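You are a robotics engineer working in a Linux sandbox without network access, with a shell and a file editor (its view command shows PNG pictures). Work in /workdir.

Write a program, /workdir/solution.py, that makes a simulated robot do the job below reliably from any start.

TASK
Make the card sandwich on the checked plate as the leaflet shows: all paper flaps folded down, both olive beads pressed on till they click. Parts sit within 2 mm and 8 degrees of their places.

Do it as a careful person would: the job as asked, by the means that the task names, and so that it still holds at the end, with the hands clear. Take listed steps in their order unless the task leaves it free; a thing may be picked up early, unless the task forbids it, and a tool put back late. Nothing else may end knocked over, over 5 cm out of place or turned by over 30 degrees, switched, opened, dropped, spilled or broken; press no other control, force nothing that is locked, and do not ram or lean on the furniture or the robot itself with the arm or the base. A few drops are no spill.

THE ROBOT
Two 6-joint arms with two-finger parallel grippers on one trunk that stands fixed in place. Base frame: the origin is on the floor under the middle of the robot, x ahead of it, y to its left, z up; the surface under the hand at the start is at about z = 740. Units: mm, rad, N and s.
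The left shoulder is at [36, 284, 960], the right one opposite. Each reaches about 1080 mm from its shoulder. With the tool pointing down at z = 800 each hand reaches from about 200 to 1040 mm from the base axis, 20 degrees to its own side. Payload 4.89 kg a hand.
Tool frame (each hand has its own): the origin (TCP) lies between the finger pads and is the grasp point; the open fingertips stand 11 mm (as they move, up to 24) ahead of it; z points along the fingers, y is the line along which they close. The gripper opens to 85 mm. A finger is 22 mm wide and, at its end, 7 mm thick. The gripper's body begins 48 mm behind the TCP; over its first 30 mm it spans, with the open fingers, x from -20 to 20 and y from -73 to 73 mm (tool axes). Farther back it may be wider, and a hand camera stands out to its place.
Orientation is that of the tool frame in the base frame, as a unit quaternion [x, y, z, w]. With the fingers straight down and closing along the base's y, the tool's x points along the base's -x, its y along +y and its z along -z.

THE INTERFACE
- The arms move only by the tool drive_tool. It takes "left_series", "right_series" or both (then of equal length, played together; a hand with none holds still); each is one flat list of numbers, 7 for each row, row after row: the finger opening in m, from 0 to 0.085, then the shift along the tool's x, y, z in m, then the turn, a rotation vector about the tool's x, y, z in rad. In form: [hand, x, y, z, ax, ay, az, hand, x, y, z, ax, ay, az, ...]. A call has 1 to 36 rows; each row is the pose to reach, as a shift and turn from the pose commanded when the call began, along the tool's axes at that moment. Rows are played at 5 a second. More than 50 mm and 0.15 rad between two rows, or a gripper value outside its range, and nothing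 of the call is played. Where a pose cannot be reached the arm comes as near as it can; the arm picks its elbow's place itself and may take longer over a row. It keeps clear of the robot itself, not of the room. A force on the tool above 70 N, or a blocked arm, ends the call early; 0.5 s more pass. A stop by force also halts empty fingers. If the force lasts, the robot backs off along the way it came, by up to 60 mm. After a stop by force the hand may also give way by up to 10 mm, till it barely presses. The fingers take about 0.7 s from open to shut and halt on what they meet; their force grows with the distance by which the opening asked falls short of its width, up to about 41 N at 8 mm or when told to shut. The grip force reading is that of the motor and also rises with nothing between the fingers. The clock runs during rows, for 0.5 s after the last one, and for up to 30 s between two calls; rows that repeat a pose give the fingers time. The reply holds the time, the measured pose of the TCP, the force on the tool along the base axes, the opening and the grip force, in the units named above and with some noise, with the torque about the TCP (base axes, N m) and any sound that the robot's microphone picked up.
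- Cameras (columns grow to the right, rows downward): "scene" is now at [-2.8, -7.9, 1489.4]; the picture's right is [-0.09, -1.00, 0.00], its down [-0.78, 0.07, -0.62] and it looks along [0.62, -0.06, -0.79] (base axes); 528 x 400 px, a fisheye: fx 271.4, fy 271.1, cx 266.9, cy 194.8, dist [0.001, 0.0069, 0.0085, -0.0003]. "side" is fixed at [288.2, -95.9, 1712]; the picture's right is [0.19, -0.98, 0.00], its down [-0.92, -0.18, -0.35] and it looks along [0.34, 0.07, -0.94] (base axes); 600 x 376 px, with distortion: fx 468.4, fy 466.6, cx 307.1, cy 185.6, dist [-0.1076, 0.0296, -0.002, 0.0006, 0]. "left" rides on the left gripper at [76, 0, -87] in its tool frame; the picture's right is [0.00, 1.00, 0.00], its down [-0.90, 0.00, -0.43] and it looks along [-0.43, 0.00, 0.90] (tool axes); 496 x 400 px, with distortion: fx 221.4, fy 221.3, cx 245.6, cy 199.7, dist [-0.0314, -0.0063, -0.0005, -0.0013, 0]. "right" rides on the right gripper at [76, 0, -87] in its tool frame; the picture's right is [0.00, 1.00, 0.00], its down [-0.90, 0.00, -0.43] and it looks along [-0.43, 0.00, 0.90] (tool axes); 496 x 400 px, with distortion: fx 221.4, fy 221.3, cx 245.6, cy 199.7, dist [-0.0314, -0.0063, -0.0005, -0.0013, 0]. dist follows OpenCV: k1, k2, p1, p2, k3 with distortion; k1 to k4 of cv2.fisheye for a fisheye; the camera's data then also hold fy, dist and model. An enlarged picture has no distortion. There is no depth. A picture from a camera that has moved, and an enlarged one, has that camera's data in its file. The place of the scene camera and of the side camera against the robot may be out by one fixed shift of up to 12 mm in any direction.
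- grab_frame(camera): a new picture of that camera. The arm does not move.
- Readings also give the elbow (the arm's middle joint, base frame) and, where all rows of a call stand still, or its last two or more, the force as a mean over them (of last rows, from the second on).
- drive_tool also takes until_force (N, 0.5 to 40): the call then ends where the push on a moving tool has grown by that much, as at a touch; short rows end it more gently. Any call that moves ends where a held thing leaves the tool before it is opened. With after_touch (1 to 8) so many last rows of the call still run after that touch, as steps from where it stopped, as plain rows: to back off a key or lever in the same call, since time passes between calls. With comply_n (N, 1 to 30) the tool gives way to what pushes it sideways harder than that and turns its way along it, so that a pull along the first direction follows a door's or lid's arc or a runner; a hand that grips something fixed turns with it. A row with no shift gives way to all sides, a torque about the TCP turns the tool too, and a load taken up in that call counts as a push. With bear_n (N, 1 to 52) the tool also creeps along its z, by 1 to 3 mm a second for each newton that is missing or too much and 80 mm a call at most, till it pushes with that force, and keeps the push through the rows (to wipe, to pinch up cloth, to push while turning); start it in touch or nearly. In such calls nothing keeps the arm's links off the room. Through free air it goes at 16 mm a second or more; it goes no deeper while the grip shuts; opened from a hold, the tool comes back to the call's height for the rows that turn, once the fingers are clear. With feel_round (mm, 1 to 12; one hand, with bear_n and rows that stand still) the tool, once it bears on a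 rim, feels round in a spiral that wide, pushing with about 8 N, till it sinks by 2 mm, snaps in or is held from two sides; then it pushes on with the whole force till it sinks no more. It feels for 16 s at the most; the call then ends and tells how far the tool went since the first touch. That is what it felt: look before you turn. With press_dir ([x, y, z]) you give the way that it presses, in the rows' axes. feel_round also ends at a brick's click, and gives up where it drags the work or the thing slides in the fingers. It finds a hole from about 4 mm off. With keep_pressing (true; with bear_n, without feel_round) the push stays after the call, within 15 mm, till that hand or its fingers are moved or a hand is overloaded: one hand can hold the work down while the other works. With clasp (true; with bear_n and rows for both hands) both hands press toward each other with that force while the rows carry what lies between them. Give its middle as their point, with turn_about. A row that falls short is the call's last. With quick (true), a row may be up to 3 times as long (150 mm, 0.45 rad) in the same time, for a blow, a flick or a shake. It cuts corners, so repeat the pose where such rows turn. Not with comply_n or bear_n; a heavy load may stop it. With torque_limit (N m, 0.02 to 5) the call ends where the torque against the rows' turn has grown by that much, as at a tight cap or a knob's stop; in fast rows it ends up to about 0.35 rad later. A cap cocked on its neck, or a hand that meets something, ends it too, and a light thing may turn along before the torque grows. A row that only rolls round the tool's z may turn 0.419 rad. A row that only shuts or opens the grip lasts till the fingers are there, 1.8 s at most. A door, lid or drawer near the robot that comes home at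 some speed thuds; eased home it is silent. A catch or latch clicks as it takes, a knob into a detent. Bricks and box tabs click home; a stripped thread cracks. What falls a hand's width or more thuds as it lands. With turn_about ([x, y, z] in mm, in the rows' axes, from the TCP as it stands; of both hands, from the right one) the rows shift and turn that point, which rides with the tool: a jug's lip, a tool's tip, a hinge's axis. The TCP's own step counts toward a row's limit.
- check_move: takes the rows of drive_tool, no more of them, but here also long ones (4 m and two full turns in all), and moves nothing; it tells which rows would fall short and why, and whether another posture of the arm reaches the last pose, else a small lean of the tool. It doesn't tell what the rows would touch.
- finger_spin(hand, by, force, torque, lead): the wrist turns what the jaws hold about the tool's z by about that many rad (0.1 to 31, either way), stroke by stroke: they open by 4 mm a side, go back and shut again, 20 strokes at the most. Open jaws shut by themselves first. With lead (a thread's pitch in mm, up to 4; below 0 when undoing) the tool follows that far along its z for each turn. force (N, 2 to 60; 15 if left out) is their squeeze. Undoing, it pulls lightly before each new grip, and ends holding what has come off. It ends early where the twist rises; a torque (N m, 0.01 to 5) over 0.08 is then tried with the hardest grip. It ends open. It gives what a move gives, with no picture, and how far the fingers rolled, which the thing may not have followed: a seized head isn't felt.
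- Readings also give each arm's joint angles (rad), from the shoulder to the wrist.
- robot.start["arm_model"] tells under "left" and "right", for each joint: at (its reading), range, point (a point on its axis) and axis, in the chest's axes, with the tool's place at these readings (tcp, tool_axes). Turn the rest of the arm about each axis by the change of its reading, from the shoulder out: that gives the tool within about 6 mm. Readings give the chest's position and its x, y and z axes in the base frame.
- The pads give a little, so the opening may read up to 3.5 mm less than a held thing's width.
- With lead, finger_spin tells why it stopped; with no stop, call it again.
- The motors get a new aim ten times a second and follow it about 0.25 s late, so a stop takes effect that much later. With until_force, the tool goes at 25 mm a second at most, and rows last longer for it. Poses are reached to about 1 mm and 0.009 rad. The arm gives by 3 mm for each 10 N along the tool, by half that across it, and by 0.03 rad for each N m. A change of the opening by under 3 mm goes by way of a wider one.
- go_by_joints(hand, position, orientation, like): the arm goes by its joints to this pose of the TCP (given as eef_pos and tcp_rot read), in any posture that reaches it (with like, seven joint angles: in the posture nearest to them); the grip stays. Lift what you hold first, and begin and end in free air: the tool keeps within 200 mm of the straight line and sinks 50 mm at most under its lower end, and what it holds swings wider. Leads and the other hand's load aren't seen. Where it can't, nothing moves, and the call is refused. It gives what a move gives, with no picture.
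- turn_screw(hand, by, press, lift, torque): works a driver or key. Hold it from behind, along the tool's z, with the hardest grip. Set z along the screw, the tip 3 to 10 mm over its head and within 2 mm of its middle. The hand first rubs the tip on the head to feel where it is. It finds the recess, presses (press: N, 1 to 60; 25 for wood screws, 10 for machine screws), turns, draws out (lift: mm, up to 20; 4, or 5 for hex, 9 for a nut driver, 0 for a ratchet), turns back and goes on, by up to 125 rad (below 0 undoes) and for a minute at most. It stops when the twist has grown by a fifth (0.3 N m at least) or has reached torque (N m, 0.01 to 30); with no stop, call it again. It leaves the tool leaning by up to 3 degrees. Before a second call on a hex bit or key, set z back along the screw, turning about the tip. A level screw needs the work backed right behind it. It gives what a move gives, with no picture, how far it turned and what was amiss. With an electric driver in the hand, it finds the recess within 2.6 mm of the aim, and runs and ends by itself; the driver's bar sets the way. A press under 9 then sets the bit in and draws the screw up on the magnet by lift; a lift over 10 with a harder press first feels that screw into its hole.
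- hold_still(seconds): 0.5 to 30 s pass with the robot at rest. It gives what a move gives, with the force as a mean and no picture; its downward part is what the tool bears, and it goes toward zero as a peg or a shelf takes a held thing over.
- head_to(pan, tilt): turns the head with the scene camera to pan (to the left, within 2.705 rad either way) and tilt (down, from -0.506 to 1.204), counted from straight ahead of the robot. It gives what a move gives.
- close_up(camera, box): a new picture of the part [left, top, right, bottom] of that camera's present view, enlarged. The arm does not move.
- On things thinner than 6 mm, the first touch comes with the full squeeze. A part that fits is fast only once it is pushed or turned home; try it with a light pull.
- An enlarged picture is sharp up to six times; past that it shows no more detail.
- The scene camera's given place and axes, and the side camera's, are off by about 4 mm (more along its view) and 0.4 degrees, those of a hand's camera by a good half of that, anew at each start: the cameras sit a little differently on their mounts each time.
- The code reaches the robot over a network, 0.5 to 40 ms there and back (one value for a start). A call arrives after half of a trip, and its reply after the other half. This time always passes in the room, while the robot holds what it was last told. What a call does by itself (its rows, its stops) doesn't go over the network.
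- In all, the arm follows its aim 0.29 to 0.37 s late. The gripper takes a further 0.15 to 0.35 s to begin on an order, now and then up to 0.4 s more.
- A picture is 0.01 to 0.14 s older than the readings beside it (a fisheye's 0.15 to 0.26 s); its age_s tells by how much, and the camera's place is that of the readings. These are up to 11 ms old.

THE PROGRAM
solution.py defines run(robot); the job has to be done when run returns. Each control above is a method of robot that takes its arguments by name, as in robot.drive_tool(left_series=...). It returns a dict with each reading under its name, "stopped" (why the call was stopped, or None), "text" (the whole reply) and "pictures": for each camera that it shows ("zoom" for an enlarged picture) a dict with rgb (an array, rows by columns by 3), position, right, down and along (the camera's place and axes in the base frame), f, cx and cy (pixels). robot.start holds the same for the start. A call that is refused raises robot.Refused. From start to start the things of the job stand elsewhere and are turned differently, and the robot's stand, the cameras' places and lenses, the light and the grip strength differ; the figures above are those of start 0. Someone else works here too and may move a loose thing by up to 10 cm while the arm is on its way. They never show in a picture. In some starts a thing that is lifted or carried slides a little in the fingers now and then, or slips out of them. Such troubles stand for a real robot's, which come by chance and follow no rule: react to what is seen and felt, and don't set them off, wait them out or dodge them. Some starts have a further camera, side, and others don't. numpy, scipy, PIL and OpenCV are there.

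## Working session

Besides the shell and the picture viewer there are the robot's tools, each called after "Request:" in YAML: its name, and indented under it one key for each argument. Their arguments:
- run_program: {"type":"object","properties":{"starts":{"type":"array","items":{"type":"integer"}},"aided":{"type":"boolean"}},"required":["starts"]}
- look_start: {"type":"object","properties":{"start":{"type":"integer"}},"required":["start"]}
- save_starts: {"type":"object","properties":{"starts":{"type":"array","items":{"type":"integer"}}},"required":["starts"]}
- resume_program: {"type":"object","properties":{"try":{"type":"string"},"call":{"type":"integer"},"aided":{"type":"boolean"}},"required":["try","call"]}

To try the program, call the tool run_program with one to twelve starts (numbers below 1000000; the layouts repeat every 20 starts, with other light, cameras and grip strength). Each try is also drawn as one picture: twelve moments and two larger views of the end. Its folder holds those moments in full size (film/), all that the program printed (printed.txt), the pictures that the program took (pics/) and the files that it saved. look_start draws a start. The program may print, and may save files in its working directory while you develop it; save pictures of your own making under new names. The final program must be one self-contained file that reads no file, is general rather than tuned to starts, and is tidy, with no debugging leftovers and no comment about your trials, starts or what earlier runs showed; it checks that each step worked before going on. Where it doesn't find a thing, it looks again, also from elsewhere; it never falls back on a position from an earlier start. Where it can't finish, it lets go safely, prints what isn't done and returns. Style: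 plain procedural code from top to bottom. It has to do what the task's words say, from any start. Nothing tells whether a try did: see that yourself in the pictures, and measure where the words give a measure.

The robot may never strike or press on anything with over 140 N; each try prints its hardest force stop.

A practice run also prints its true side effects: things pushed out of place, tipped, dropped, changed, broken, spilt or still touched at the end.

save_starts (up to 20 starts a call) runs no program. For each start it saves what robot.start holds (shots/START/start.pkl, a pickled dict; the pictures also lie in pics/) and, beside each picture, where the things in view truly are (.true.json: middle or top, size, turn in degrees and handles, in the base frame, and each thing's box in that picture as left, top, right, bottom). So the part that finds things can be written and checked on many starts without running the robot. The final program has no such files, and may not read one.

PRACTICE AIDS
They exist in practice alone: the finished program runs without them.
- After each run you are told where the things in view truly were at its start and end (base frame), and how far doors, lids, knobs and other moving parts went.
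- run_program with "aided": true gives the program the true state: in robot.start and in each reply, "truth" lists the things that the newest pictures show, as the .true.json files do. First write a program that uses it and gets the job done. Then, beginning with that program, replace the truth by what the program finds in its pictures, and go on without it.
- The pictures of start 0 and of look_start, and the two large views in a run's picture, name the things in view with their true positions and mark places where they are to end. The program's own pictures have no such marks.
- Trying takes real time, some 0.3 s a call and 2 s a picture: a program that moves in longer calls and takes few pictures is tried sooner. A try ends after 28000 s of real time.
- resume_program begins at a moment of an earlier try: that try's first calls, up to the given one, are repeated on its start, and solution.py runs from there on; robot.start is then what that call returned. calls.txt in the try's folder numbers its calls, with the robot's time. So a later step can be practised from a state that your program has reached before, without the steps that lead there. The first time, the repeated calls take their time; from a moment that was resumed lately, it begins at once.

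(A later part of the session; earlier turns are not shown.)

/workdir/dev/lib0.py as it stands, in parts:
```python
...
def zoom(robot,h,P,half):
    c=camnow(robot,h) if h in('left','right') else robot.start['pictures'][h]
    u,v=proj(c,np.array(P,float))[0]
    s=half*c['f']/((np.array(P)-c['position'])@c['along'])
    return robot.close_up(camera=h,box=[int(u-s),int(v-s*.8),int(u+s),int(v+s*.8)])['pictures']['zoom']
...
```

Request:
run_program:
  starts: [100,101,102,103,104,105,106,107,108,109]

```text
start 100: the program ran to its end; ended at 528 s after 344 calls; force stops 0; side effects: none; picture: runs/034_start100/film.png
truly, at the start (base frame, mm): pale bread tile middle [557.0, 115.0, 767.0], turned -90.0 degrees; punched lettuce card middle [733.0, -265.0, 766.0], turned -86.0 degrees; punched ham card middle [733.0, 195.0, 766.0], turned -96.0 degrees; punched cheese card middle [733.0, -160.0, 766.0], turned -82.0 degrees; punched onion card middle [645.0, -265.0, 766.0], turned -93.0 degrees; dark bread tile middle [557.0, -185.0, 767.0], turned -90.0 degrees; punched bacon card middle [645.0, 90.0, 766.0], turned -86.0 degrees; punched tomato card middle [733.0, 90.0, 766.0], turned -96.0 degrees; punched egg card middle [645.0, 195.0, 766.0], turned -82.0 degrees; seeded bread tile middle [645.0, -160.0, 767.0], turned -90.0 degrees; olive bead middle [626.0, 281.0, 750.0], turned 24.0 degrees; olive bead middle [487.0, -132.0, 750.0], turned 170.0 degrees; dark bread tile right flap middle [557.0, -216.0, 775.0], turned to 67.0 degrees (shut 180.0, open 0.0); dark bread tile far flap middle [589.0, -185.0, 775.0], turned to 64.0 degrees (shut 180.0, open 0.0); dark bread tile near flap middle [524.0, -185.0, 775.0], turned to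 60.0 degrees (shut 180.0, open 0.0); dark bread tile left flap middle [557.0, -155.0, 775.0], turned to 70.0 degrees (shut 180.0, open 0.0)
truly, at the end (base frame, mm): pale bread tile middle [615.0, -36.0, 769.0], turned -90.0 degrees; punched lettuce card middle [616.0, -36.0, 774.0], turned -90.0 degrees; punched ham card middle [616.0, -36.0, 777.0], turned -90.0 degrees; punched cheese card middle [616.0, -36.0, 780.0], turned -90.0 degrees; punched onion card middle [615.0, -36.0, 783.0], turned -90.0 degrees; dark bread tile middle [615.0, -36.0, 788.0], turned -90.0 degrees; punched bacon card middle [616.0, -37.0, 793.0], turned -90.0 degrees; punched tomato card middle [616.0, -37.0, 796.0], turned -90.0 degrees; punched egg card middle [616.0, -37.0, 799.0], turned -89.0 degrees; seeded bread tile middle [615.0, -36.0, 804.0], turned -88.0 degrees; olive bead middle [626.0, -47.0, 819.0], turned -22.0 degrees; olive bead middle [604.0, -25.0, 819.0], turned 123.0 degrees; blue napkin middle [644.0, -508.0, 764.0], its own corners [[699.0, -451.0, 779.0], [635.0, -461.0, 753.0], [592.0, -610.0, 773.0], [722.0, -535.0, 754.0]], 25% lying open; yellow napkin middle [731.0, 440.0, 763.0], its own corners [[683.0, 455.0, 740.0], [653.0, 406.0, 792.0], [830.0, 419.0, 768.0], [771.0, 405.0, 740.0]], 20% lying open; dark bread tile right flap middle [616.0, -60.0, 791.0], turned to 180.0 degrees (shut 180.0, open 0.0)
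truly, parts that move: dark bread tile right flap turns from 180 (shut) to 0 (open) degrees: 67 at the start, 66.9 to 180 on the way, 180 at the end; dark bread tile far flap turns from 180 (shut) to 0 (open) degrees: 64 at the start, 64 to 180 on the way, 180 at the end; dark bread tile near flap turns from 180 (shut) to 0 (open) degrees: 60 at the start, 60 to 180 on the way, 180 at the end; dark bread tile left flap turns from 180 (shut) to 0 (open) degrees: 70 at the start, 69.8 to 180 on the way, 180 at the end; pale bread tile right flap turns from 180 (shut) to 0 (open) degrees: 67 at the start, 67 to 180 on the way, 180 at the end; pale bread tile far flap turns from 180 (shut) to 0 (open) degrees: 64 at the start, 64 to 180 on the way, 180 at the end; pale bread tile near flap turns from 180 (shut) to 0 (open) degrees: 60 at the start, 60 to 180 on the way, 180 at the end; pale bread tile left flap turns from 180 (shut) to 0 (open) degrees: 70 at the start, 69.9 to 180 on the way, 180 at the end

start 101: the program ran to its end; ended at 559 s after 343 calls; force stops 0; side effects: none; picture: runs/034_start101/film.png
truly, at the start (base frame, mm): pale bread tile middle [607.0, 115.0, 767.0], turned -90.0 degrees; punched lettuce card middle [783.0, -265.0, 766.0], turned -86.0 degrees; punched ham card middle [783.0, 195.0, 766.0], turned -96.0 degrees; punched cheese card middle [783.0, -160.0, 766.0], turned -82.0 degrees; punched onion card middle [695.0, -265.0, 766.0], turned -93.0 degrees; dark bread tile middle [607.0, -185.0, 767.0], turned -90.0 degrees; punched bacon card middle [695.0, 90.0, 766.0], turned -86.0 degrees; punched tomato card middle [783.0, 90.0, 766.0], turned -96.0 degrees; punched egg card middle [695.0, 195.0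, 766.0], turned -82.0 degrees; seeded bread tile middle [695.0, -160.0, 767.0], turned -90.0 degrees; olive bead middle [542.0, -57.0, 750.0], turned -31.0 degrees; olive bead middle [821.0, -83.0, 762.0], turned -173.0 degrees; pale bread tile left flap middle [607.0, 145.0, 775.0], turned to 70.0 degrees (shut 180.0, open 0.0); pale bread tile far flap middle [639.0, 115.0, 775.0], turned to 64.0 degrees (shut 180.0, open 0.0); pale bread tile near flap middle [574.0, 115.0, 775.0], turned to 60.0 degrees (shut 180.0, open 0.0); pale bread tile right flap middle [607.0, 84.0, 775.0], turned to 67.0 degrees (shut 180.0, open 0.0)
truly, at the end (base frame, mm): pale bread tile middle [665.0, -35.0, 769.0], turned -90.0 degrees; punched lettuce card middle [665.0, -34.0, 774.0], turned -90.0 degrees; punched ham card middle [665.0, -35.0, 777.0], turned -90.0 degrees; punched cheese card middle [665.0, -34.0, 780.0], turned -90.0 degrees; punched onion card middle [665.0, -35.0, 783.0], turned -90.0 degrees; dark bread tile middle [665.0, -35.0, 788.0], turned -90.0 degrees; punched bacon card middle [665.0, -35.0, 793.0], turned -90.0 degrees; punched tomato card middle [666.0, -35.0, 796.0], turned -90.0 degrees; punched egg card middle [666.0, -34.0, 799.0], turned -90.0 degrees; seeded bread tile middle [665.0, -34.0, 804.0], turned -90.0 degrees; olive bead middle [654.0, -23.0, 819.0], turned -75.0 degrees; olive bead middle [676.0, -45.0, 819.0], turned 157.0 degrees; blue napkin middle [694.0, -508.0, 764.0], its own corners [[749.0, -451.0, 779.0], [685.0, -461.0, 753.0], [642.0, -610.0, 773.0], [772.0, -535.0, 754.0]], 25% lying open; yellow napkin middle [781.0, 440.0, 763.0], its own corners [[733.0, 455.0, 740.0], [703.0, 406.0, 792.0], [880.0, 419.0, 768.0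], [821.0, 405.0, 740.0]], 20% lying open
truly, parts that move: pale bread tile left flap turns from 180 (shut) to 0 (open) degrees: 70 at the start, 69.9 to 180 on the way, 180 at the end; pale bread tile far flap turns from 180 (shut) to 0 (open) degrees: 64 at the start, 64 to 180 on the way, 180 at the end; pale bread tile near flap turns from 180 (shut) to 0 (open) degrees: 60 at the start, 60 to 180 on the way, 180 at the end; pale bread tile right flap turns from 180 (shut) to 0 (open) degrees: 67 at the start, 67 to 180 on the way, 180 at the end; dark bread tile right flap turns from 180 (shut) to 0 (open) degrees: 67 at the start, 66.9 to 180 on the way, 180 at the end; dark bread tile far flap turns from 180 (shut) to 0 (open) degrees: 64 at the start, 64 to 180 on the way, 180 at the end; dark bread tile near flap turns from 180 (shut) to 0 (open) degrees: 60 at the start, 60 to 180 on the way, 180 at the end; dark bread tile left flap turns from 180 (shut) to 0 (open) degrees: 70 at the start, 69.8 to 180 on the way, 180 at the end

start 102: the program ran to its end; ended at 570 s after 384 calls; force stops 0; side effects: none; picture: runs/034_start102/film.png
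truly, at the start (base frame, mm): pale bread tile middle [657.0, 65.0, 767.0], turned -90.0 degrees; punched lettuce card middle [833.0, -315.0, 766.0], turned -86.0 degrees; punched ham card middle [833.0, 145.0, 766.0], turned -96.0 degrees; punched cheese card middle [833.0, -210.0, 766.0], turned -82.0 degrees; punched onion card middle [745.0, -315.0, 766.0], turned -93.0 degrees; dark bread tile middle [657.0, -235.0, 767.0], turned -90.0 degrees; punched bacon card middle [745.0, 40.0, 766.0], turned -86.0 degrees; punched tomato card middle [833.0, 40.0, 766.0], turned -96.0 degrees; punched egg card middle [745.0, 145.0, 766.0], turned -82.0 degrees; seeded bread tile middle [745.0, -210.0, 767.0], turned -90.0 degrees; olive bead middle [888.0, 67.0, 750.0], turned 56.0 degrees; olive bead middle [807.0, -71.0, 762.0], turned 54.0 degrees; pale bread tile left flap middle [657.0, 95.0, 775.0], turned to 70.0 degrees (shut 180.0, open 0.0); pale bread tile far flap middle [689.0, 65.0, 775.0], turned to 64.0 degrees (shut 180.0, open 0.0); pale bread tile near flap middle [624.0, 65.0, 775.0], turned to 60.0 degrees (shut 180.0, open 0.0); dark bread tile right flap middle [657.0, -266.0, 775.0], turned to 67.0 degrees (shut 180.0, open 0.0)
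truly, at the end (base frame, mm): pale bread tile middle [716.0, -85.0, 769.0], turned -90.0 degrees; punched lettuce card middle [715.0, -85.0, 774.0], turned -90.0 degrees; punched ham card middle [715.0, -85.0, 777.0], turned -90.0 degrees; punched cheese card middle [716.0, -85.0, 780.0], turned -90.0 degrees; punched onion card middle [716.0, -85.0, 783.0], turned -90.0 degrees; dark bread tile middle [715.0, -85.0, 788.0], turned -90.0 degrees; punched bacon card middle [716.0, -85.0, 793.0], turned -90.0 degrees; punched tomato card middle [715.0, -85.0, 796.0], turned -91.0 degrees; punched egg card middle [716.0, -85.0, 799.0], turned -89.0 degrees; seeded bread tile middle [715.0, -85.0, 804.0], turned -90.0 degrees; olive bead middle [704.0, -74.0, 819.0], turned 12.0 degrees; olive bead middle [726.0, -96.0, 819.0], turned 105.0 degrees; blue napkin middle [744.0, -558.0, 764.0], its own corners [[799.0, -501.0, 779.0], [735.0, -511.0, 753.0], [692.0, -660.0, 773.0], [822.0, -585.0, 754.0]], 25% lying open; yellow napkin middle [831.0, 390.0, 763.0], its own corners [[783.0, 405.0, 740.0], [753.0, 356.0, 792.0], [930.0, 369.0, 768.0], [871.0, 355.0, 740.0]], 20% lying open
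truly, parts that move: pale bread tile left flap turns from 180 (shut) to 0 (open) degrees: 70 at the start, 69.9 to 180 on the way, 180 at the end; pale bread tile far flap turns from 180 (shut) to 0 (open) degrees: 64 at the start, 64 to 180 on the way, 180 at the end; pale bread tile near flap turns from 180 (shut) to 0 (open) degrees: 60 at the start, 60 to 180 on the way, 180 at the end; dark bread tile right flap turns from 180 (shut) to 0 (open) degrees: 67 at the start, 66.9 to 180 on the way, 180 at the end; dark bread tile near flap turns from 180 (shut) to 0 (open) degrees: 60 at the start, 60 to 180 on the way, 180 at the end; dark bread tile far flap turns from 180 (shut) to 0 (open) degrees: 64 at the start, 64 to 180 on the way, 180 at the end; dark bread tile left flap turns from 180 (shut) to 0 (open) degrees: 70 at the start, 69.8 to 180 on the way, 180 at the end; pale bread tile right flap turns from 180 (shut) to 0 (open) degrees: 67 at the start, 67 to 180 on the way, 180 at the end

start 103: the program ran to its end; ended at 563 s after 369 calls; force stops 0; side effects: none; picture: runs/034_start103/film.png
truly, at the start (base frame, mm): pale bread tile middle [507.0, 215.0, 767.0], turned -90.0 degrees; punched lettuce card middle [683.0, -165.0, 766.0], turned -86.0 degrees; punched ham card middle [683.0, 295.0, 766.0], turned -96.0 degrees; punched cheese card middle [683.0, -60.0, 766.0], turned -82.0 degrees; punched onion card middle [595.0, -165.0, 766.0], turned -93.0 degrees; dark bread tile middle [507.0, -85.0, 767.0], turned -90.0 degrees; punched bacon card middle [595.0, 190.0, 766.0], turned -86.0 degrees; punched tomato card middle [683.0, 190.0, 766.0], turned -96.0 degrees; punched egg card middle [595.0, 295.0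, 766.0], turned -82.0 degrees; seeded bread tile middle [595.0, -60.0, 767.0], turned -90.0 degrees; olive bead middle [428.0, -31.0, 750.0], turned -145.0 degrees; olive bead middle [763.0, 352.0, 750.0], turned -122.0 degrees; pale bread tile left flap middle [507.0, 245.0, 775.0], turned to 70.0 degrees (shut 180.0, open 0.0); dark bread tile far flap middle [539.0, -85.0, 775.0], turned to 64.0 degrees (shut 180.0, open 0.0); pale bread tile far flap middle [539.0, 215.0, 775.0], turned to 64.0 degrees (shut 180.0, open 0.0); dark bread tile right flap middle [507.0, -116.0, 775.0], turned to 67.0 degrees (shut 180.0, open 0.0)
truly, at the end (base frame, mm): pale bread tile middle [563.0, 65.0, 769.0], turned -90.0 degrees; punched lettuce card middle [562.0, 64.0, 774.0], turned -90.0 degrees; punched ham card middle [562.0, 64.0, 777.0], turned -90.0 degrees; punched cheese card middle [563.0, 64.0, 780.0], turned -91.0 degrees; punched onion card middle [563.0, 65.0, 783.0], turned -90.0 degrees; dark bread tile middle [563.0, 65.0, 788.0], turned -90.0 degrees; punched bacon card middle [563.0, 65.0, 793.0], turned -90.0 degrees; punched tomato card middle [562.0, 65.0, 796.0], turned -90.0 degrees; punched egg card middle [562.0, 65.0, 799.0], turned -90.0 degrees; seeded bread tile middle [563.0, 65.0, 804.0], turned -90.0 degrees; olive bead middle [552.0, 76.0, 819.0], turned 169.0 degrees; olive bead middle [574.0, 54.0, 819.0], turned -167.0 degrees; blue napkin middle [594.0, -408.0, 764.0], its own corners [[649.0, -351.0, 779.0], [585.0, -361.0, 753.0], [542.0, -510.0, 773.0], [672.0, -435.0, 754.0]], 25% lying open; yellow napkin middle [681.0, 540.0, 763.0], its own corners [[633.0, 555.0, 740.0], [603.0, 506.0, 792.0], [780.0, 519.0, 768.0], [721.0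, 505.0, 740.0]], 20% lying open; dark bread tile left flap middle [563.0, 88.0, 791.0], turned to 180.0 degrees (shut 180.0, open 0.0); pale bread tile left flap middle [564.0, 88.0, 772.0], turned to 180.0 degrees (shut 180.0, open 0.0)
truly, parts that move: pale bread tile left flap turns from 180 (shut) to 0 (open) degrees: 70 at the start, 69.9 to 180 on the way, 180 at the end; dark bread tile far flap turns from 180 (shut) to 0 (open) degrees: 64 at the start, 64 to 180 on the way, 180 at the end; pale bread tile far flap turns from 180 (shut) to 0 (open) degrees: 64 at the start, 64 to 180 on the way, 180 at the end; dark bread tile right flap turns from 180 (shut) to 0 (open) degrees: 67 at the start, 66.9 to 180 on the way, 180 at the end; dark bread tile left flap turns from 180 (shut) to 0 (open) degrees: 70 at the start, 69.8 to 180 on the way, 180 at the end; pale bread tile near flap turns from 180 (shut) to 0 (open) degrees: 60 at the start, 60 to 180 on the way, 180 at the end; pale bread tile right flap turns from 180 (shut) to 0 (open) degrees: 67 at the start, 67 to 180 on the way, 180 at the end; dark bread tile near flap turns from 180 (shut) to 0 (open) degrees: 60 at the start, 60 to 180 on the way, 180 at the end

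start 104: the program ran to its end; ended at 522 s after 345 calls; force stops 0; side effects: none; picture: runs/034_start104/film.png
truly, at the start (base frame, mm): pale bread tile middle [557.0, 15.0, 767.0], turned -90.0 degrees; punched lettuce card middle [733.0, -365.0, 766.0], turned -86.0 degrees; punched ham card middle [733.0, 95.0, 766.0], turned -96.0 degrees; punched cheese card middle [733.0, -260.0, 766.0], turned -82.0 degrees; punched onion card middle [645.0, -365.0, 766.0], turned -93.0 degrees; dark bread tile middle [557.0, -285.0, 767.0], turned -90.0 degrees; punched bacon card middle [645.0, -10.0, 766.0], turned -86.0 degrees; punched tomato card middle [733.0, -10.0, 766.0], turned -96.0 degrees; punched egg card middle [645.0, 95.0, 766.0], turned -82.0 degrees; seeded bread tile middle [645.0, -260.0, 767.0], turned -90.0 degrees; olive bead middle [535.0, -43.0, 762.0], turned 54.0 degrees; olive bead middle [506.0, -203.0, 750.0], turned -106.0 degrees; pale bread tile left flap middle [557.0, 45.0, 775.0], turned to 70.0 degrees (shut 180.0, open 0.0); pale bread tile far flap middle [589.0, 15.0, 775.0], turned to 64.0 degrees (shut 180.0, open 0.0); pale bread tile near flap middle [524.0, 15.0, 775.0], turned to 60.0 degrees (shut 180.0, open 0.0); pale bread tile right flap middle [557.0, -16.0, 775.0], turned to 67.0 degrees (shut 180.0, open 0.0)
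truly, at the end (base frame, mm): pale bread tile middle [616.0, -137.0, 769.0], turned -90.0 degrees; punched lettuce card middle [616.0, -136.0, 774.0], turned -91.0 degrees; punched ham card middle [615.0, -136.0, 777.0], turned -91.0 degrees; punched cheese card middle [615.0, -136.0, 780.0], turned -91.0 degrees; punched onion card middle [616.0, -137.0, 783.0], turned -90.0 degrees; dark bread tile middle [616.0, -136.0, 788.0], turned -90.0 degrees; punched bacon card middle [616.0, -136.0, 793.0], turned -91.0 degrees; punched tomato card middle [616.0, -136.0, 796.0], turned -90.0 degrees; punched egg card middle [616.0, -137.0, 799.0], turned -90.0 degrees; seeded bread tile middle [616.0, -137.0, 804.0], turned -90.0 degrees; olive bead middle [627.0, -147.0, 819.0], turned 9.0 degrees; olive bead middle [605.0, -125.0, 819.0], turned -156.0 degrees; blue napkin middle [644.0, -608.0, 764.0], its own corners [[699.0, -551.0, 779.0], [635.0, -561.0, 753.0], [592.0, -710.0, 773.0], [722.0, -635.0, 754.0]], 25% lying open; dark bread tile right flap middle [616.0, -160.0, 791.0], turned to 180.0 degrees (shut 180.0, open 0.0); yellow napkin middle [731.0, 340.0, 763.0], its own corners [[683.0, 355.0, 740.0], [653.0, 306.0, 792.0], [830.0, 319.0, 768.0], [771.0, 305.0, 740.0]], 20% lying open; dark bread tile near flap middle [591.0, -136.0, 791.0], turned to 180.0 degrees (shut 180.0, open 0.0)
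truly, parts that move: pale bread tile left flap turns from 180 (shut) to 0 (open) degrees: 70 at the start, 69.9 to 180 on the way, 180 at the end; pale bread tile far flap turns from 180 (shut) to 0 (open) degrees: 64 at the start, 64 to 180 on the way, 180 at the end; pale bread tile near flap turns from 180 (shut) to 0 (open) degrees: 60 at the start, 60 to 180 on the way, 180 at the end; pale bread tile right flap turns from 180 (shut) to 0 (open) degrees: 67 at the start, 67 to 180 on the way, 180 at the end; dark bread tile near flap turns from 180 (shut) to 0 (open) degrees: 60 at the start, 60 to 180 on the way, 180 at the end; dark bread tile right flap turns from 180 (shut) to 0 (open) degrees: 67 at the start, 66.9 to 180 on the way, 180 at the end; dark bread tile left flap turns from 180 (shut) to 0 (open) degrees: 70 at the start, 69.8 to 180 on the way, 180 at the end; dark bread tile far flap turns from 180 (shut) to 0 (open) degrees: 64 at the start, 64 to 180 on the way, 180 at the end

start 105: the program ran to its end; ended at 595 s after 372 calls; force stops 0; side effects: none; picture: runs/034_start105/film.png
truly, at the start (base frame, mm): pale bread tile middle [657.0, 65.0, 767.0], turned -90.0 degrees; punched lettuce card middle [833.0, -315.0, 766.0], turned -86.0 degrees; punched ham card middle [833.0, 145.0, 766.0], turned -96.0 degrees; punched cheese card middle [833.0, -210.0, 766.0], turned -82.0 degrees; punched onion card middle [745.0, -315.0, 766.0], turned -93.0 degrees; dark bread tile middle [657.0, -235.0, 767.0], turned -90.0 degrees; punched bacon card middle [745.0, 40.0, 766.0], turned -86.0 degrees; punched tomato card middle [833.0, 40.0, 766.0], turned -96.0 degrees; punched egg card middle [745.0, 145.0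, 766.0], turned -82.0 degrees; seeded bread tile middle [745.0, -210.0, 767.0], turned -90.0 degrees; olive bead middle [568.0, -9.0, 750.0], turned -77.0 degrees; olive bead middle [575.0, -186.0, 748.0], turned -13.0 degrees; pale bread tile near flap middle [624.0, 65.0, 775.0], turned to 60.0 degrees (shut 180.0, open 0.0); dark bread tile right flap middle [657.0, -266.0, 775.0], turned to 67.0 degrees (shut 180.0, open 0.0); dark bread tile near flap middle [624.0, -235.0, 775.0], turned to 60.0 degrees (shut 180.0, open 0.0); pale bread tile left flap middle [657.0, 95.0, 775.0], turned to 70.0 degrees (shut 180.0, open 0.0)
truly, at the end (base frame, mm): pale bread tile middle [716.0, -83.0, 769.0], turned -91.0 degrees; punched lettuce card middle [716.0, -84.0, 774.0], turned -91.0 degrees; punched ham card middle [717.0, -84.0, 777.0], turned -91.0 degrees; punched cheese card middle [716.0, -84.0, 780.0], turned -91.0 degrees; punched onion card middle [716.0, -83.0, 783.0], turned -91.0 degrees; dark bread tile middle [716.0, -83.0, 788.0], turned -91.0 degrees; punched bacon card middle [716.0, -84.0, 793.0], turned -90.0 degrees; punched tomato card middle [716.0, -83.0, 796.0], turned -92.0 degrees; punched egg card middle [716.0, -83.0, 799.0], turned -90.0 degrees; seeded bread tile middle [716.0, -84.0, 804.0], turned -91.0 degrees; olive bead middle [705.0, -72.0, 819.0], turned -119.0 degrees; olive bead middle [727.0, -95.0, 819.0], turned 24.0 degrees; blue napkin middle [744.0, -558.0, 764.0], its own corners [[799.0, -501.0, 779.0], [735.0, -511.0, 753.0], [692.0, -660.0, 773.0], [822.0, -585.0, 754.0]], 25% lying open; yellow napkin middle [831.0, 390.0, 763.0], its own corners [[783.0, 405.0, 740.0], [753.0, 356.0, 792.0], [930.0, 369.0,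 768.0], [871.0, 355.0, 740.0]], 20% lying open
truly, parts that move: pale bread tile near flap turns from 180 (shut) to 0 (open) degrees: 60 at the start, 60 to 180 on the way, 180 at the end; dark bread tile right flap turns from 180 (shut) to 0 (open) degrees: 67 at the start, 66.9 to 180 on the way, 180 at the end; dark bread tile near flap turns from 180 (shut) to 0 (open) degrees: 60 at the start, 60 to 180 on the way, 180 at the end; pale bread tile left flap turns from 180 (shut) to 0 (open) degrees: 70 at the start, 69.9 to 180 on the way, 180 at the end; dark bread tile left flap turns from 180 (shut) to 0 (open) degrees: 70 at the start, 69.8 to 180 on the way, 180 at the end; dark bread tile far flap turns from 180 (shut) to 0 (open) degrees: 64 at the start, 64 to 180 on the way, 180 at the end; pale bread tile right flap turns from 180 (shut) to 0 (open) degrees: 67 at the start, 67 to 180 on the way, 180 at the end; pale bread tile far flap turns from 180 (shut) to 0 (open) degrees: 64 at the start, 64 to 180 on the way, 180 at the end

start 106: the program ran to its end; ended at 559 s after 345 calls; force stops 0; side effects: none; picture: runs/034_start106/film.png
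truly, at the start (base frame, mm): pale bread tile middle [657.0, 115.0, 767.0], turned -90.0 degrees; punched lettuce card middle [833.0, -265.0, 766.0], turned -86.0 degrees; punched ham card middle [833.0, 195.0, 766.0], turned -96.0 degrees; punched cheese card middle [833.0, -160.0, 766.0], turned -82.0 degrees; punched onion card middle [745.0, -265.0, 766.0], turned -93.0 degrees; dark bread tile middle [657.0, -185.0, 767.0], turned -90.0 degrees; punched bacon card middle [745.0, 90.0, 766.0], turned -86.0 degrees; punched tomato card middle [833.0, 90.0, 766.0], turned -96.0 degrees; punched egg card middle [745.0, 195.0, 766.0], turned -82.0 degrees; seeded bread tile middle [745.0, -160.0, 767.0], turned -90.0 degrees; olive bead middle [573.0, -148.0, 750.0], turned -47.0 degrees; olive bead middle [659.0, 193.0, 762.0], turned 49.0 degrees; pale bread tile near flap middle [624.0, 115.0, 775.0], turned to 60.0 degrees (shut 180.0, open 0.0); pale bread tile left flap middle [657.0, 146.0, 775.0], turned to 70.0 degrees (shut 180.0, open 0.0); pale bread tile right flap middle [657.0, 85.0, 775.0], turned to 67.0 degrees (shut 180.0, open 0.0); pale bread tile far flap middle [689.0, 115.0, 775.0], turned to 64.0 degrees (shut 180.0, open 0.0)
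truly, at the end (base frame, mm): pale bread tile middle [716.0, -34.0, 769.0], turned -90.0 degrees; punched lettuce card middle [716.0, -35.0, 774.0], turned -90.0 degrees; punched ham card middle [715.0, -34.0, 777.0], turned -90.0 degrees; punched cheese card middle [716.0, -34.0, 780.0], turned -90.0 degrees; punched onion card middle [716.0, -35.0, 783.0], turned -90.0 degrees; dark bread tile middle [715.0, -34.0, 788.0], turned -90.0 degrees; punched bacon card middle [715.0, -34.0, 793.0], turned -90.0 degrees; punched tomato card middle [715.0, -34.0, 796.0], turned -90.0 degrees; punched egg card middle [715.0, -34.0, 799.0], turned -91.0 degrees; seeded bread tile middle [715.0, -34.0, 804.0], turned -90.0 degrees; olive bead middle [705.0, -23.0, 819.0], turned -93.0 degrees; olive bead middle [727.0, -45.0, 819.0], turned 4.0 degrees; blue napkin middle [744.0, -507.0, 764.0], its own corners [[799.0, -451.0, 779.0], [735.0, -461.0, 753.0], [692.0, -610.0, 773.0], [822.0, -535.0, 754.0]], 25% lying open; yellow napkin middle [830.0, 441.0, 763.0], its own corners [[783.0, 455.0, 740.0], [753.0, 406.0, 792.0], [930.0, 419.0, 768.0], [871.0, 405.0, 740.0]], 20% lying open
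truly, parts that move: pale bread tile near flap turns from 180 (shut) to 0 (open) degrees: 60 at the start, 60 to 180 on the way, 180 at the end; pale bread tile left flap turns from 180 (shut) to 0 (open) degrees: 70 at the start, 69.9 to 180 on the way, 180 at the end; pale bread tile right flap turns from 180 (shut) to 0 (open) degrees: 67 at the start, 67 to 180 on the way, 180 at the end; pale bread tile far flap turns from 180 (shut) to 0 (open) degrees: 64 at the start, 64 to 180 on the way, 180 at the end; dark bread tile right flap turns from 180 (shut) to 0 (open) degrees: 67 at the start, 66.9 to 180 on the way, 180 at the end; dark bread tile near flap turns from 180 (shut) to 0 (open) degrees: 60 at the start, 60 to 180 on the way, 180 at the end; dark bread tile far flap turns from 180 (shut) to 0 (open) degrees: 64 at the start, 64 to 180 on the way, 180 at the end; dark bread tile left flap turns from 180 (shut) to 0 (open) degrees: 70 at the start, 69.8 to 180 on the way, 180 at the end

start 107: the program ran to its end; ended at 519 s after 344 calls; force stops 0; side effects: none; picture: runs/034_start107/film.png
truly, at the start (base frame, mm): pale bread tile middle [557.0, 15.0, 767.0], turned -90.0 degrees; punched lettuce card middle [733.0, -365.0, 766.0], turned -86.0 degrees; punched ham card middle [733.0, 95.0, 766.0], turned -96.0 degrees; punched cheese card middle [733.0, -260.0, 766.0], turned -82.0 degrees; punched onion card middle [645.0, -365.0, 766.0], turned -93.0 degrees; dark bread tile middle [557.0, -285.0, 767.0], turned -90.0 degrees; punched bacon card middle [645.0, -10.0, 766.0], turned -86.0 degrees; punched tomato card middle [733.0, -10.0, 766.0], turned -96.0 degrees; punched egg card middle [645.0, 95.0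, 766.0], turned -82.0 degrees; seeded bread tile middle [645.0, -260.0, 767.0], turned -90.0 degrees; olive bead middle [789.0, -185.0, 750.0], turned -112.0 degrees; olive bead middle [567.0, 81.0, 762.0], turned 97.0 degrees; pale bread tile left flap middle [557.0, 45.0, 775.0], turned to 70.0 degrees (shut 180.0, open 0.0); pale bread tile near flap middle [524.0, 15.0, 775.0], turned to 60.0 degrees (shut 180.0, open 0.0); pale bread tile far flap middle [589.0, 15.0, 775.0], turned to 64.0 degrees (shut 180.0, open 0.0); pale bread tile right flap middle [557.0, -16.0, 775.0], turned to 67.0 degrees (shut 180.0, open 0.0)
truly, at the end (base frame, mm): pale bread tile middle [614.0, -135.0, 769.0], turned -90.0 degrees; punched lettuce card middle [615.0, -135.0, 774.0], turned -90.0 degrees; punched ham card middle [614.0, -135.0, 777.0], turned -90.0 degrees; punched cheese card middle [615.0, -135.0, 780.0], turned -89.0 degrees; punched onion card middle [615.0, -135.0, 783.0], turned -90.0 degrees; dark bread tile middle [614.0, -135.0, 788.0], turned -90.0 degrees; punched bacon card middle [615.0, -135.0, 793.0], turned -89.0 degrees; punched tomato card middle [614.0, -135.0, 796.0], turned -89.0 degrees; punched egg card middle [615.0, -135.0, 799.0], turned -89.0 degrees; seeded bread tile middle [615.0, -135.0, 804.0], turned -89.0 degrees; olive bead middle [626.0, -146.0, 819.0], turned -156.0 degrees; olive bead middle [604.0, -124.0, 819.0], turned 73.0 degrees; blue napkin middle [644.0, -608.0, 764.0], its own corners [[699.0, -551.0, 779.0], [635.0, -561.0, 753.0], [592.0, -710.0, 773.0], [722.0, -635.0, 754.0]], 25% lying open; dark bread tile right flap middle [615.0, -159.0, 791.0], turned to 180.0 degrees (shut 180.0, open 0.0); yellow napkin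 middle [731.0, 340.0, 763.0], its own corners [[683.0, 355.0, 740.0], [653.0, 306.0, 792.0], [830.0, 319.0, 768.0], [771.0, 305.0, 740.0]], 20% lying open; dark bread tile near flap middle [589.0, -135.0, 791.0], turned to 180.0 degrees (shut 180.0, open 0.0)
truly, parts that move: pale bread tile left flap turns from 180 (shut) to 0 (open) degrees: 70 at the start, 69.9 to 180 on the way, 180 at the end; pale bread tile near flap turns from 180 (shut) to 0 (open) degrees: 60 at the start, 60 to 180 on the way, 180 at the end; pale bread tile far flap turns from 180 (shut) to 0 (open) degrees: 64 at the start, 64 to 180 on the way, 180 at the end; pale bread tile right flap turns from 180 (shut) to 0 (open) degrees: 67 at the start, 67 to 180 on the way, 180 at the end; dark bread tile right flap turns from 180 (shut) to 0 (open) degrees: 67 at the start, 66.9 to 180 on the way, 180 at the end; dark bread tile near flap turns from 180 (shut) to 0 (open) degrees: 60 at the start, 60 to 180 on the way, 180 at the end; dark bread tile far flap turns from 180 (shut) to 0 (open) degrees: 64 at the start, 64 to 180 on the way, 180 at the end; dark bread tile left flap turns from 180 (shut) to 0 (open) degrees: 70 at the start, 69.8 to 180 on the way, 180 at the end

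start 108: the program ran to its end; ended at 600 s after 390 calls; force stops 0; side effects: none; picture: runs/034_start108/film.png
truly, at the start (base frame, mm): pale bread tile middle [607.0, 115.0, 767.0], turned -90.0 degrees; punched lettuce card middle [783.0, -265.0, 766.0], turned -86.0 degrees; punched ham card middle [783.0, 195.0, 766.0], turned -96.0 degrees; punched cheese card middle [783.0, -160.0, 766.0], turned -82.0 degrees; punched onion card middle [695.0, -265.0, 766.0], turned -93.0 degrees; dark bread tile middle [607.0, -185.0, 767.0], turned -90.0 degrees; punched bacon card middle [695.0, 90.0, 766.0], turned -86.0 degrees; punched tomato card middle [783.0, 90.0, 766.0], turned -96.0 degrees; punched egg card middle [695.0, 195.0, 766.0], turned -82.0 degrees; seeded bread tile middle [695.0, -160.0, 767.0], turned -90.0 degrees; olive bead middle [616.0, -131.0, 762.0], turned -80.0 degrees; olive bead middle [549.0, -173.0, 750.0], turned 121.0 degrees; blue napkin middle [694.0, -508.0, 764.0], its own corners [[749.0, -451.0, 779.0], [685.0, -461.0, 753.0], [642.0, -610.0, 773.0], [772.0, -535.0, 754.0]], 25% lying open; yellow napkin middle [781.0, 440.0, 763.0], its own corners [[733.0, 455.0, 740.0], [703.0, 406.0, 792.0], [880.0, 419.0, 768.0], [821.0, 405.0, 740.0]], 20% lying open; dark bread tile right flap middle [607.0, -216.0, 775.0], turned to 67.0 degrees (shut 180.0, open 0.0); dark bread tile far flap middle [639.0, -185.0, 775.0], turned to 64.0 degrees (shut 180.0, open 0.0)
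truly, at the end (base frame, mm): pale bread tile middle [666.0, -35.0, 769.0], turned -90.0 degrees; punched lettuce card middle [665.0, -34.0, 774.0], turned -90.0 degrees; punched ham card middle [665.0, -34.0, 777.0], turned -90.0 degrees; punched cheese card middle [665.0, -34.0, 780.0], turned -90.0 degrees; punched onion card middle [665.0, -34.0, 783.0], turned -90.0 degrees; dark bread tile middle [665.0, -34.0, 788.0], turned -90.0 degrees; punched bacon card middle [665.0, -35.0, 793.0], turned -90.0 degrees; punched tomato card middle [665.0, -35.0, 796.0], turned -90.0 degrees; punched egg card middle [666.0, -35.0, 799.0], turned -90.0 degrees; seeded bread tile middle [665.0, -35.0, 804.0], turned -90.0 degrees; olive bead middle [654.0, -24.0, 819.0], turned -155.0 degrees; olive bead middle [676.0, -46.0, 819.0], turned 27.0 degrees; blue napkin middle [694.0, -508.0, 764.0], its own corners [[749.0, -451.0, 779.0], [685.0, -461.0, 753.0], [642.0, -610.0, 773.0], [772.0, -535.0, 754.0]], 25% lying open; yellow napkin middle [781.0, 440.0, 763.0], its own corners [[733.0, 455.0, 740.0], [703.0, 406.0, 792.0], [880.0, 419.0, 768.0], [821.0, 405.0, 740.0]], 20% lying open
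truly, parts that move: dark bread tile right flap turns from 180 (shut) to 0 (open) degrees: 67 at the start, 66.9 to 180 on the way, 180 at the end; dark bread tile far flap turns from 180 (shut) to 0 (open) degrees: 64 at the start, 64 to 180 on the way, 180 at the end; dark bread tile near flap turns from 180 (shut) to 0 (open) degrees: 60 at the start, 60 to 180 on the way, 180 at the end; dark bread tile left flap turns from 180 (shut) to 0 (open) degrees: 70 at the start, 69.8 to 180 on the way, 180 at the end; pale bread tile right flap turns from 180 (shut) to 0 (open) degrees: 67 at the start, 67 to 180 on the way, 180 at the end; pale bread tile far flap turns from 180 (shut) to 0 (open) degrees: 64 at the start, 64 to 180 on the way, 180 at the end; pale bread tile near flap turns from 180 (shut) to 0 (open) degrees: 60 at the start, 60 to 180 on the way, 180 at the end; pale bread tile left flap turns from 180 (shut) to 0 (open) degrees: 70 at the start, 69.9 to 180 on the way, 180 at the end

start 109: the program ran to its end; ended at 651 s after 426 calls; force stops 0; side effects: none; picture: runs/034_start109/film.png
truly, at the start (base frame, mm): pale bread tile middle [557.0, 65.0, 767.0], turned -90.0 degrees; punched lettuce card middle [733.0, -315.0, 766.0], turned -86.0 degrees; punched ham card middle [733.0, 145.0, 766.0], turned -96.0 degrees; punched cheese card middle [733.0, -210.0, 766.0], turned -82.0 degrees; punched onion card middle [645.0, -315.0, 766.0], turned -93.0 degrees; dark bread tile middle [557.0, -235.0, 767.0], turned -90.0 degrees; punched bacon card middle [645.0, 40.0, 766.0], turned -86.0 degrees; punched tomato card middle [733.0, 40.0, 766.0], turned -96.0 degrees; punched egg card middle [645.0, 145.0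, 766.0], turned -82.0 degrees; seeded bread tile middle [645.0, -210.0, 767.0], turned -90.0 degrees; olive bead middle [789.0, -254.0, 750.0], turned 93.0 degrees; olive bead middle [810.0, -50.0, 749.0], turned 108.0 degrees; dark bread tile right flap middle [557.0, -266.0, 775.0], turned to 67.0 degrees (shut 180.0, open 0.0); dark bread tile far flap middle [590.0, -235.0, 775.0], turned to 64.0 degrees (shut 180.0, open 0.0); pale bread tile left flap middle [557.0, 96.0, 775.0], turned to 70.0 degrees (shut 180.0, open 0.0); pale bread tile near flap middle [524.0, 65.0, 775.0], turned to 60.0 degrees (shut 180.0, open 0.0)
truly, at the end (base frame, mm): pale bread tile middle [615.0, -85.0, 769.0], turned -90.0 degrees; punched lettuce card middle [615.0, -86.0, 774.0], turned -90.0 degrees; punched ham card middle [615.0, -85.0, 777.0], turned -90.0 degrees; punched cheese card middle [615.0, -85.0, 780.0], turned -90.0 degrees; punched onion card middle [615.0, -85.0, 783.0], turned -90.0 degrees; dark bread tile middle [615.0, -85.0, 788.0], turned -90.0 degrees; punched bacon card middle [615.0, -85.0, 793.0], turned -90.0 degrees; punched tomato card middle [615.0, -85.0, 796.0], turned -90.0 degrees; punched egg card middle [614.0, -85.0, 799.0], turned -90.0 degrees; seeded bread tile middle [615.0, -85.0, 804.0], turned -90.0 degrees; olive bead middle [604.0, -74.0, 819.0], turned 48.0 degrees; olive bead middle [626.0, -96.0, 819.0], turned -71.0 degrees; blue napkin middle [644.0, -557.0, 764.0], its own corners [[699.0, -501.0, 779.0], [635.0, -511.0, 753.0], [592.0, -660.0, 773.0], [722.0, -585.0, 754.0]], 25% lying open; yellow napkin middle [730.0, 391.0, 763.0], its own corners [[683.0, 405.0, 740.0], [653.0, 356.0, 792.0], [830.0, 369.0, 768.0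], [771.0, 355.0, 740.0]], 20% lying open; dark bread tile right flap middle [615.0, -109.0, 791.0], turned to 180.0 degrees (shut 180.0, open 0.0); dark bread tile near flap middle [590.0, -85.0, 791.0], turned to 180.0 degrees (shut 180.0, open 0.0)
truly, parts that move: dark bread tile right flap turns from 180 (shut) to 0 (open) degrees: 67 at the start, 66.9 to 180 on the way, 180 at the end; dark bread tile far flap turns from 180 (shut) to 0 (open) degrees: 64 at the start, 64 to 180 on the way, 180 at the end; pale bread tile left flap turns from 180 (shut) to 0 (open) degrees: 70 at the start, 69.9 to 180 on the way, 180 at the end; pale bread tile near flap turns from 180 (shut) to 0 (open) degrees: 60 at the start, 60 to 180 on the way, 180 at the end; dark bread tile near flap turns from 180 (shut) to 0 (open) degrees: 60 at the start, 60 to 180 on the way, 180 at the end; dark bread tile left flap turns from 180 (shut) to 0 (open) degrees: 70 at the start, 69.8 to 180 on the way, 180 at the end; pale bread tile right flap turns from 180 (shut) to 0 (open) degrees: 67 at the start, 67 to 180 on the way, 180 at the end; pale bread tile far flap turns from 180 (shut) to 0 (open) degrees: 64 at the start, 64 to 180 on the way, 180 at the end
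```

```bash
cd /workdir/runs; cat 034_*/printed.txt | wc -c; sed -n '60,64p' 034_start109/calls.txt | cut -c1-260; for d in 034_*; do echo $d left_tool=$(grep -c "left the tool" $d/calls.txt) thud=$(grep -c thud $d/calls.txt) snap=$(grep -c snap $d/calls.txt) pics=$(ls $d/pics/*.png | wc -l); done; grep -c "left the tool" 028_start56/calls.txt; cmp ../solution.py 034_start109/solution.py && echo same
```

```text
0
60 77.0 s drive_tool
61 77.0 s close_up
62 80.4 s drive_tool
63 80.5 s close_up
64 80.5 s close_up
034_start100 left_tool=0 thud=0 snap=0 pics=125
034_start101 left_tool=0 thud=0 snap=0 pics=125
034_start102 left_tool=0 thud=0 snap=0 pics=151
034_start103 left_tool=0 thud=0 snap=0 pics=132
034_start104 left_tool=0 thud=0 snap=0 pics=125
034_start105 left_tool=0 thud=0 snap=0 pics=131
034_start106 left_tool=0 thud=0 snap=0 pics=125
034_start107 left_tool=0 thud=0 snap=0 pics=125
034_start108 left_tool=0 thud=0 snap=0 pics=153
034_start109 left_tool=0 thud=0 snap=0 pics=160
0
same
```

View /workdir/runs/034_start109/film.png

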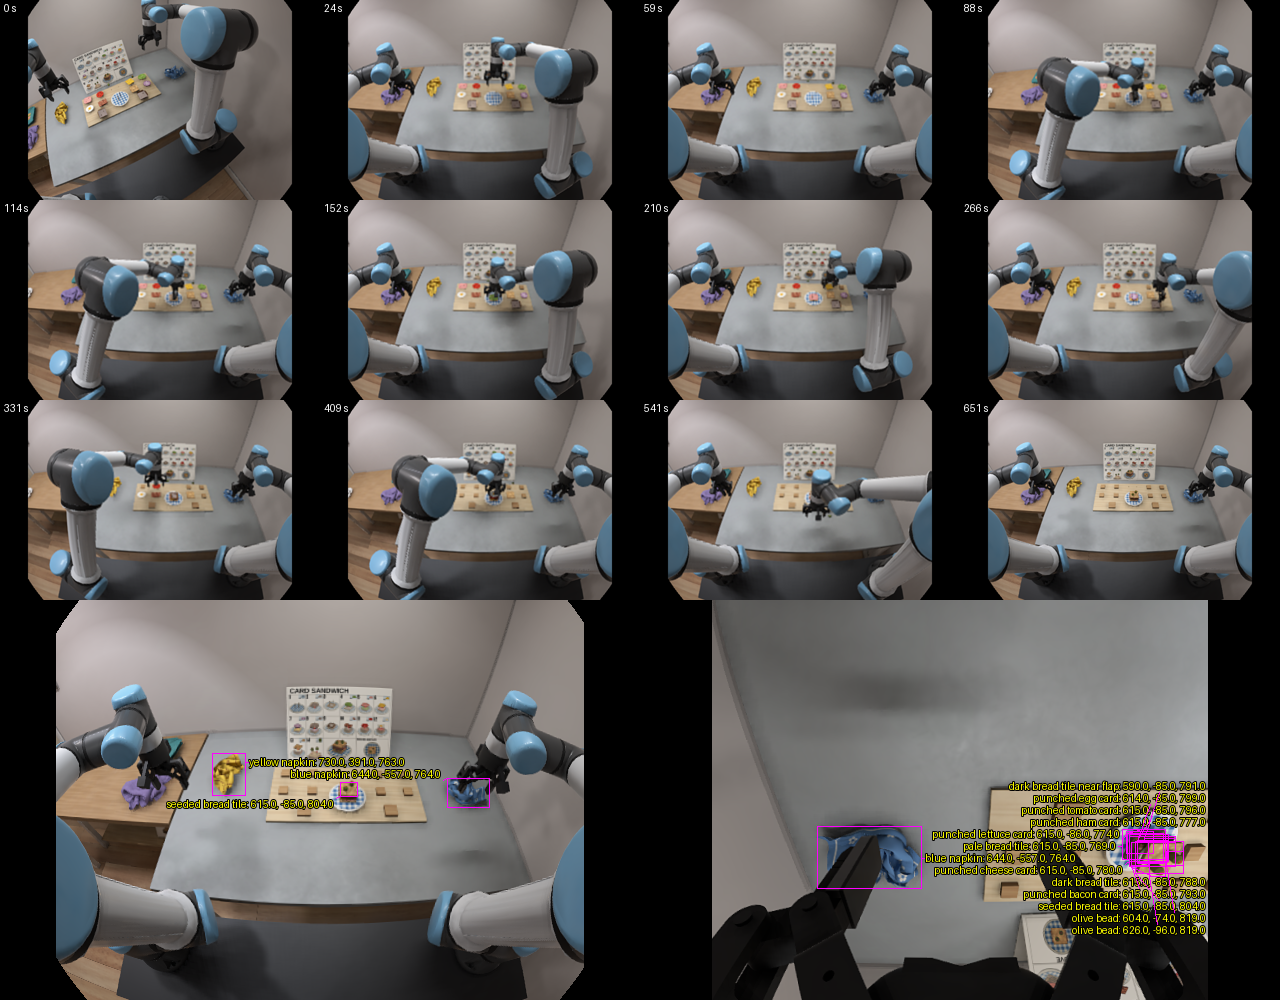

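```bash
cd /workdir/dev; cat > bp.py <<'E'
import glob,cv2,sys,numpy as np,os
rows=[]
for s in sys.argv[1:]:
    fs=sorted(glob.glob(f'/workdir/runs/*_start{s}/pics/*zoom.png'))[107:]
    ims=[]
    for f in fs:
        i=cv2.resize(cv2.imread(f),(110,88),interpolation=cv2.INTER_AREA); cv2.putText(i,(s+':' if not ims else '')+os.path.basename(f)[:3],(2,12),0,0.42,(0,0,255),1); ims.append(i)
    while len(ims)%16: ims.append(ims[0]*0)
    rows+=[np.hstack(ims[k:k+16]) for k in range(0,len(ims),16)]
cv2.imwrite('m.png',np.vstack(rows))
E
python bp.py 102 103 105 108 109
```

```text
(no output)
```

View /workdir/dev/m.png

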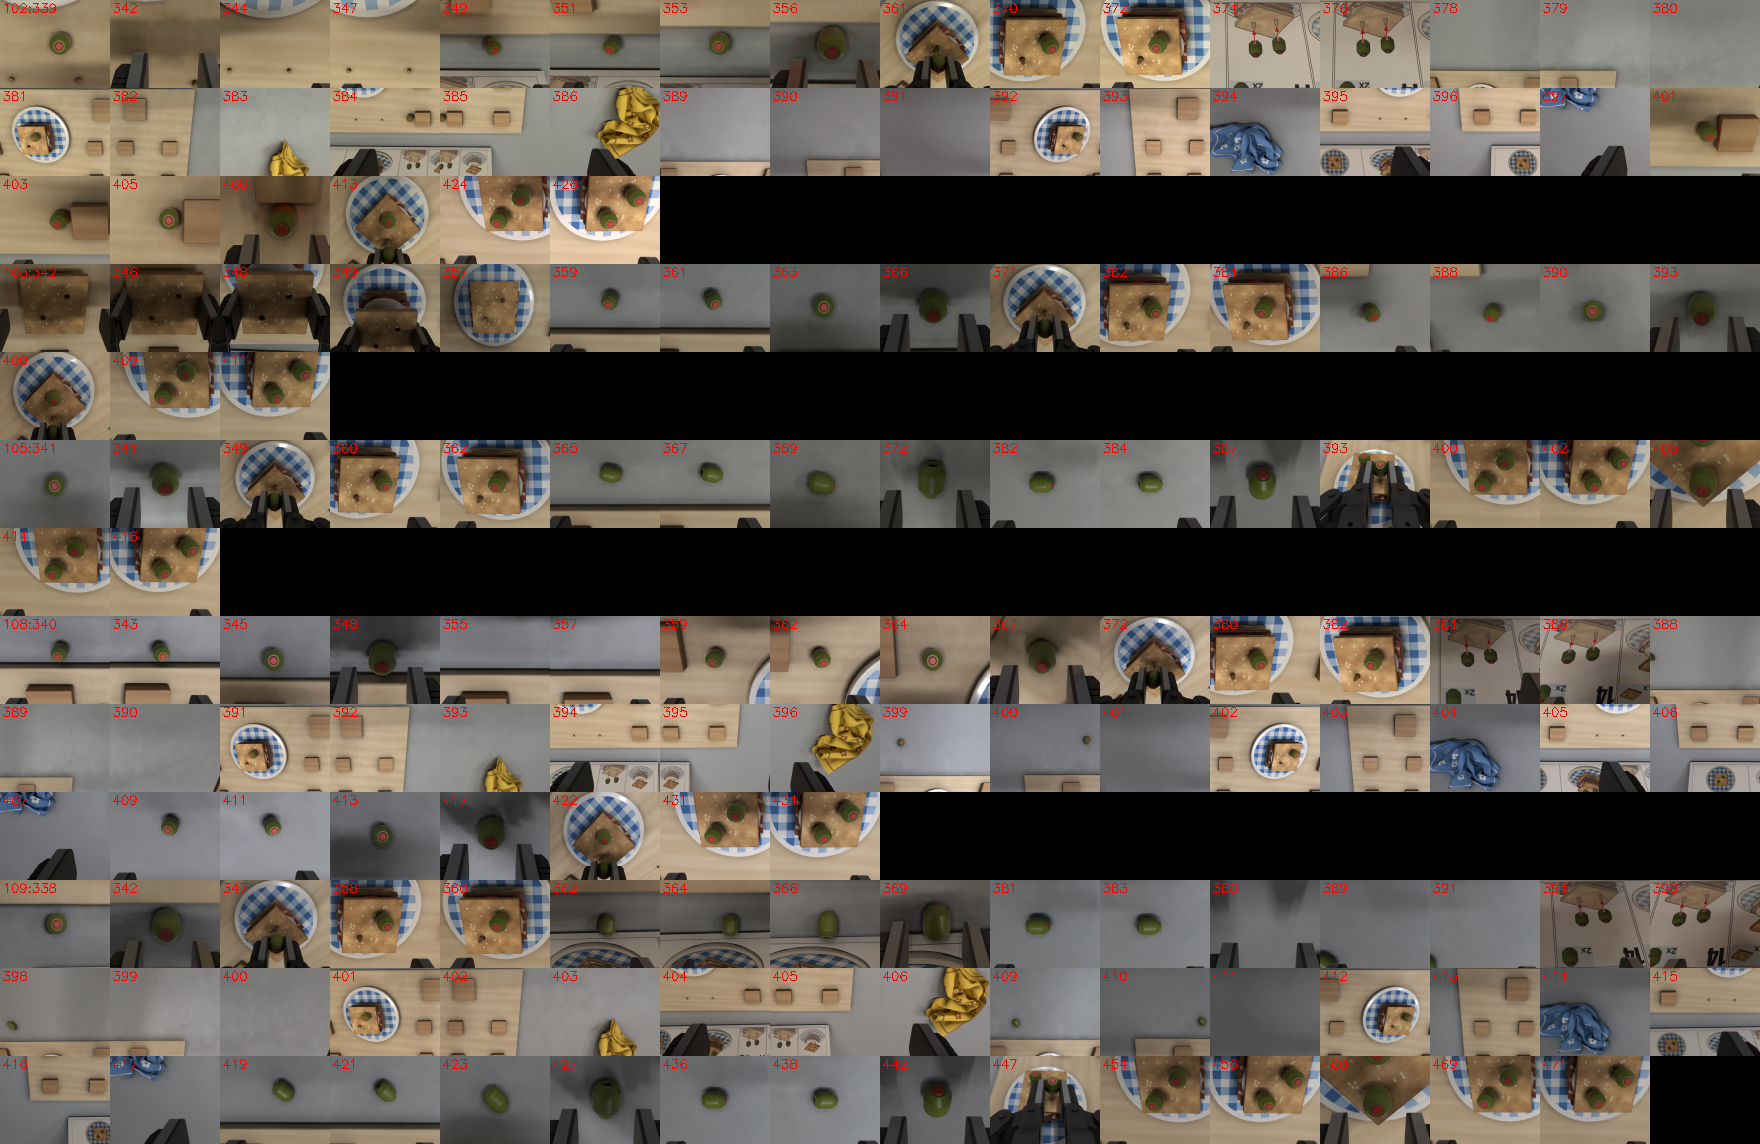

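```bash
cd /workdir/dev; sed 's/\[107:\]/[28:112]/' bp.py > bp2.py; python bp2.py 103
```

```text
(no output)
```

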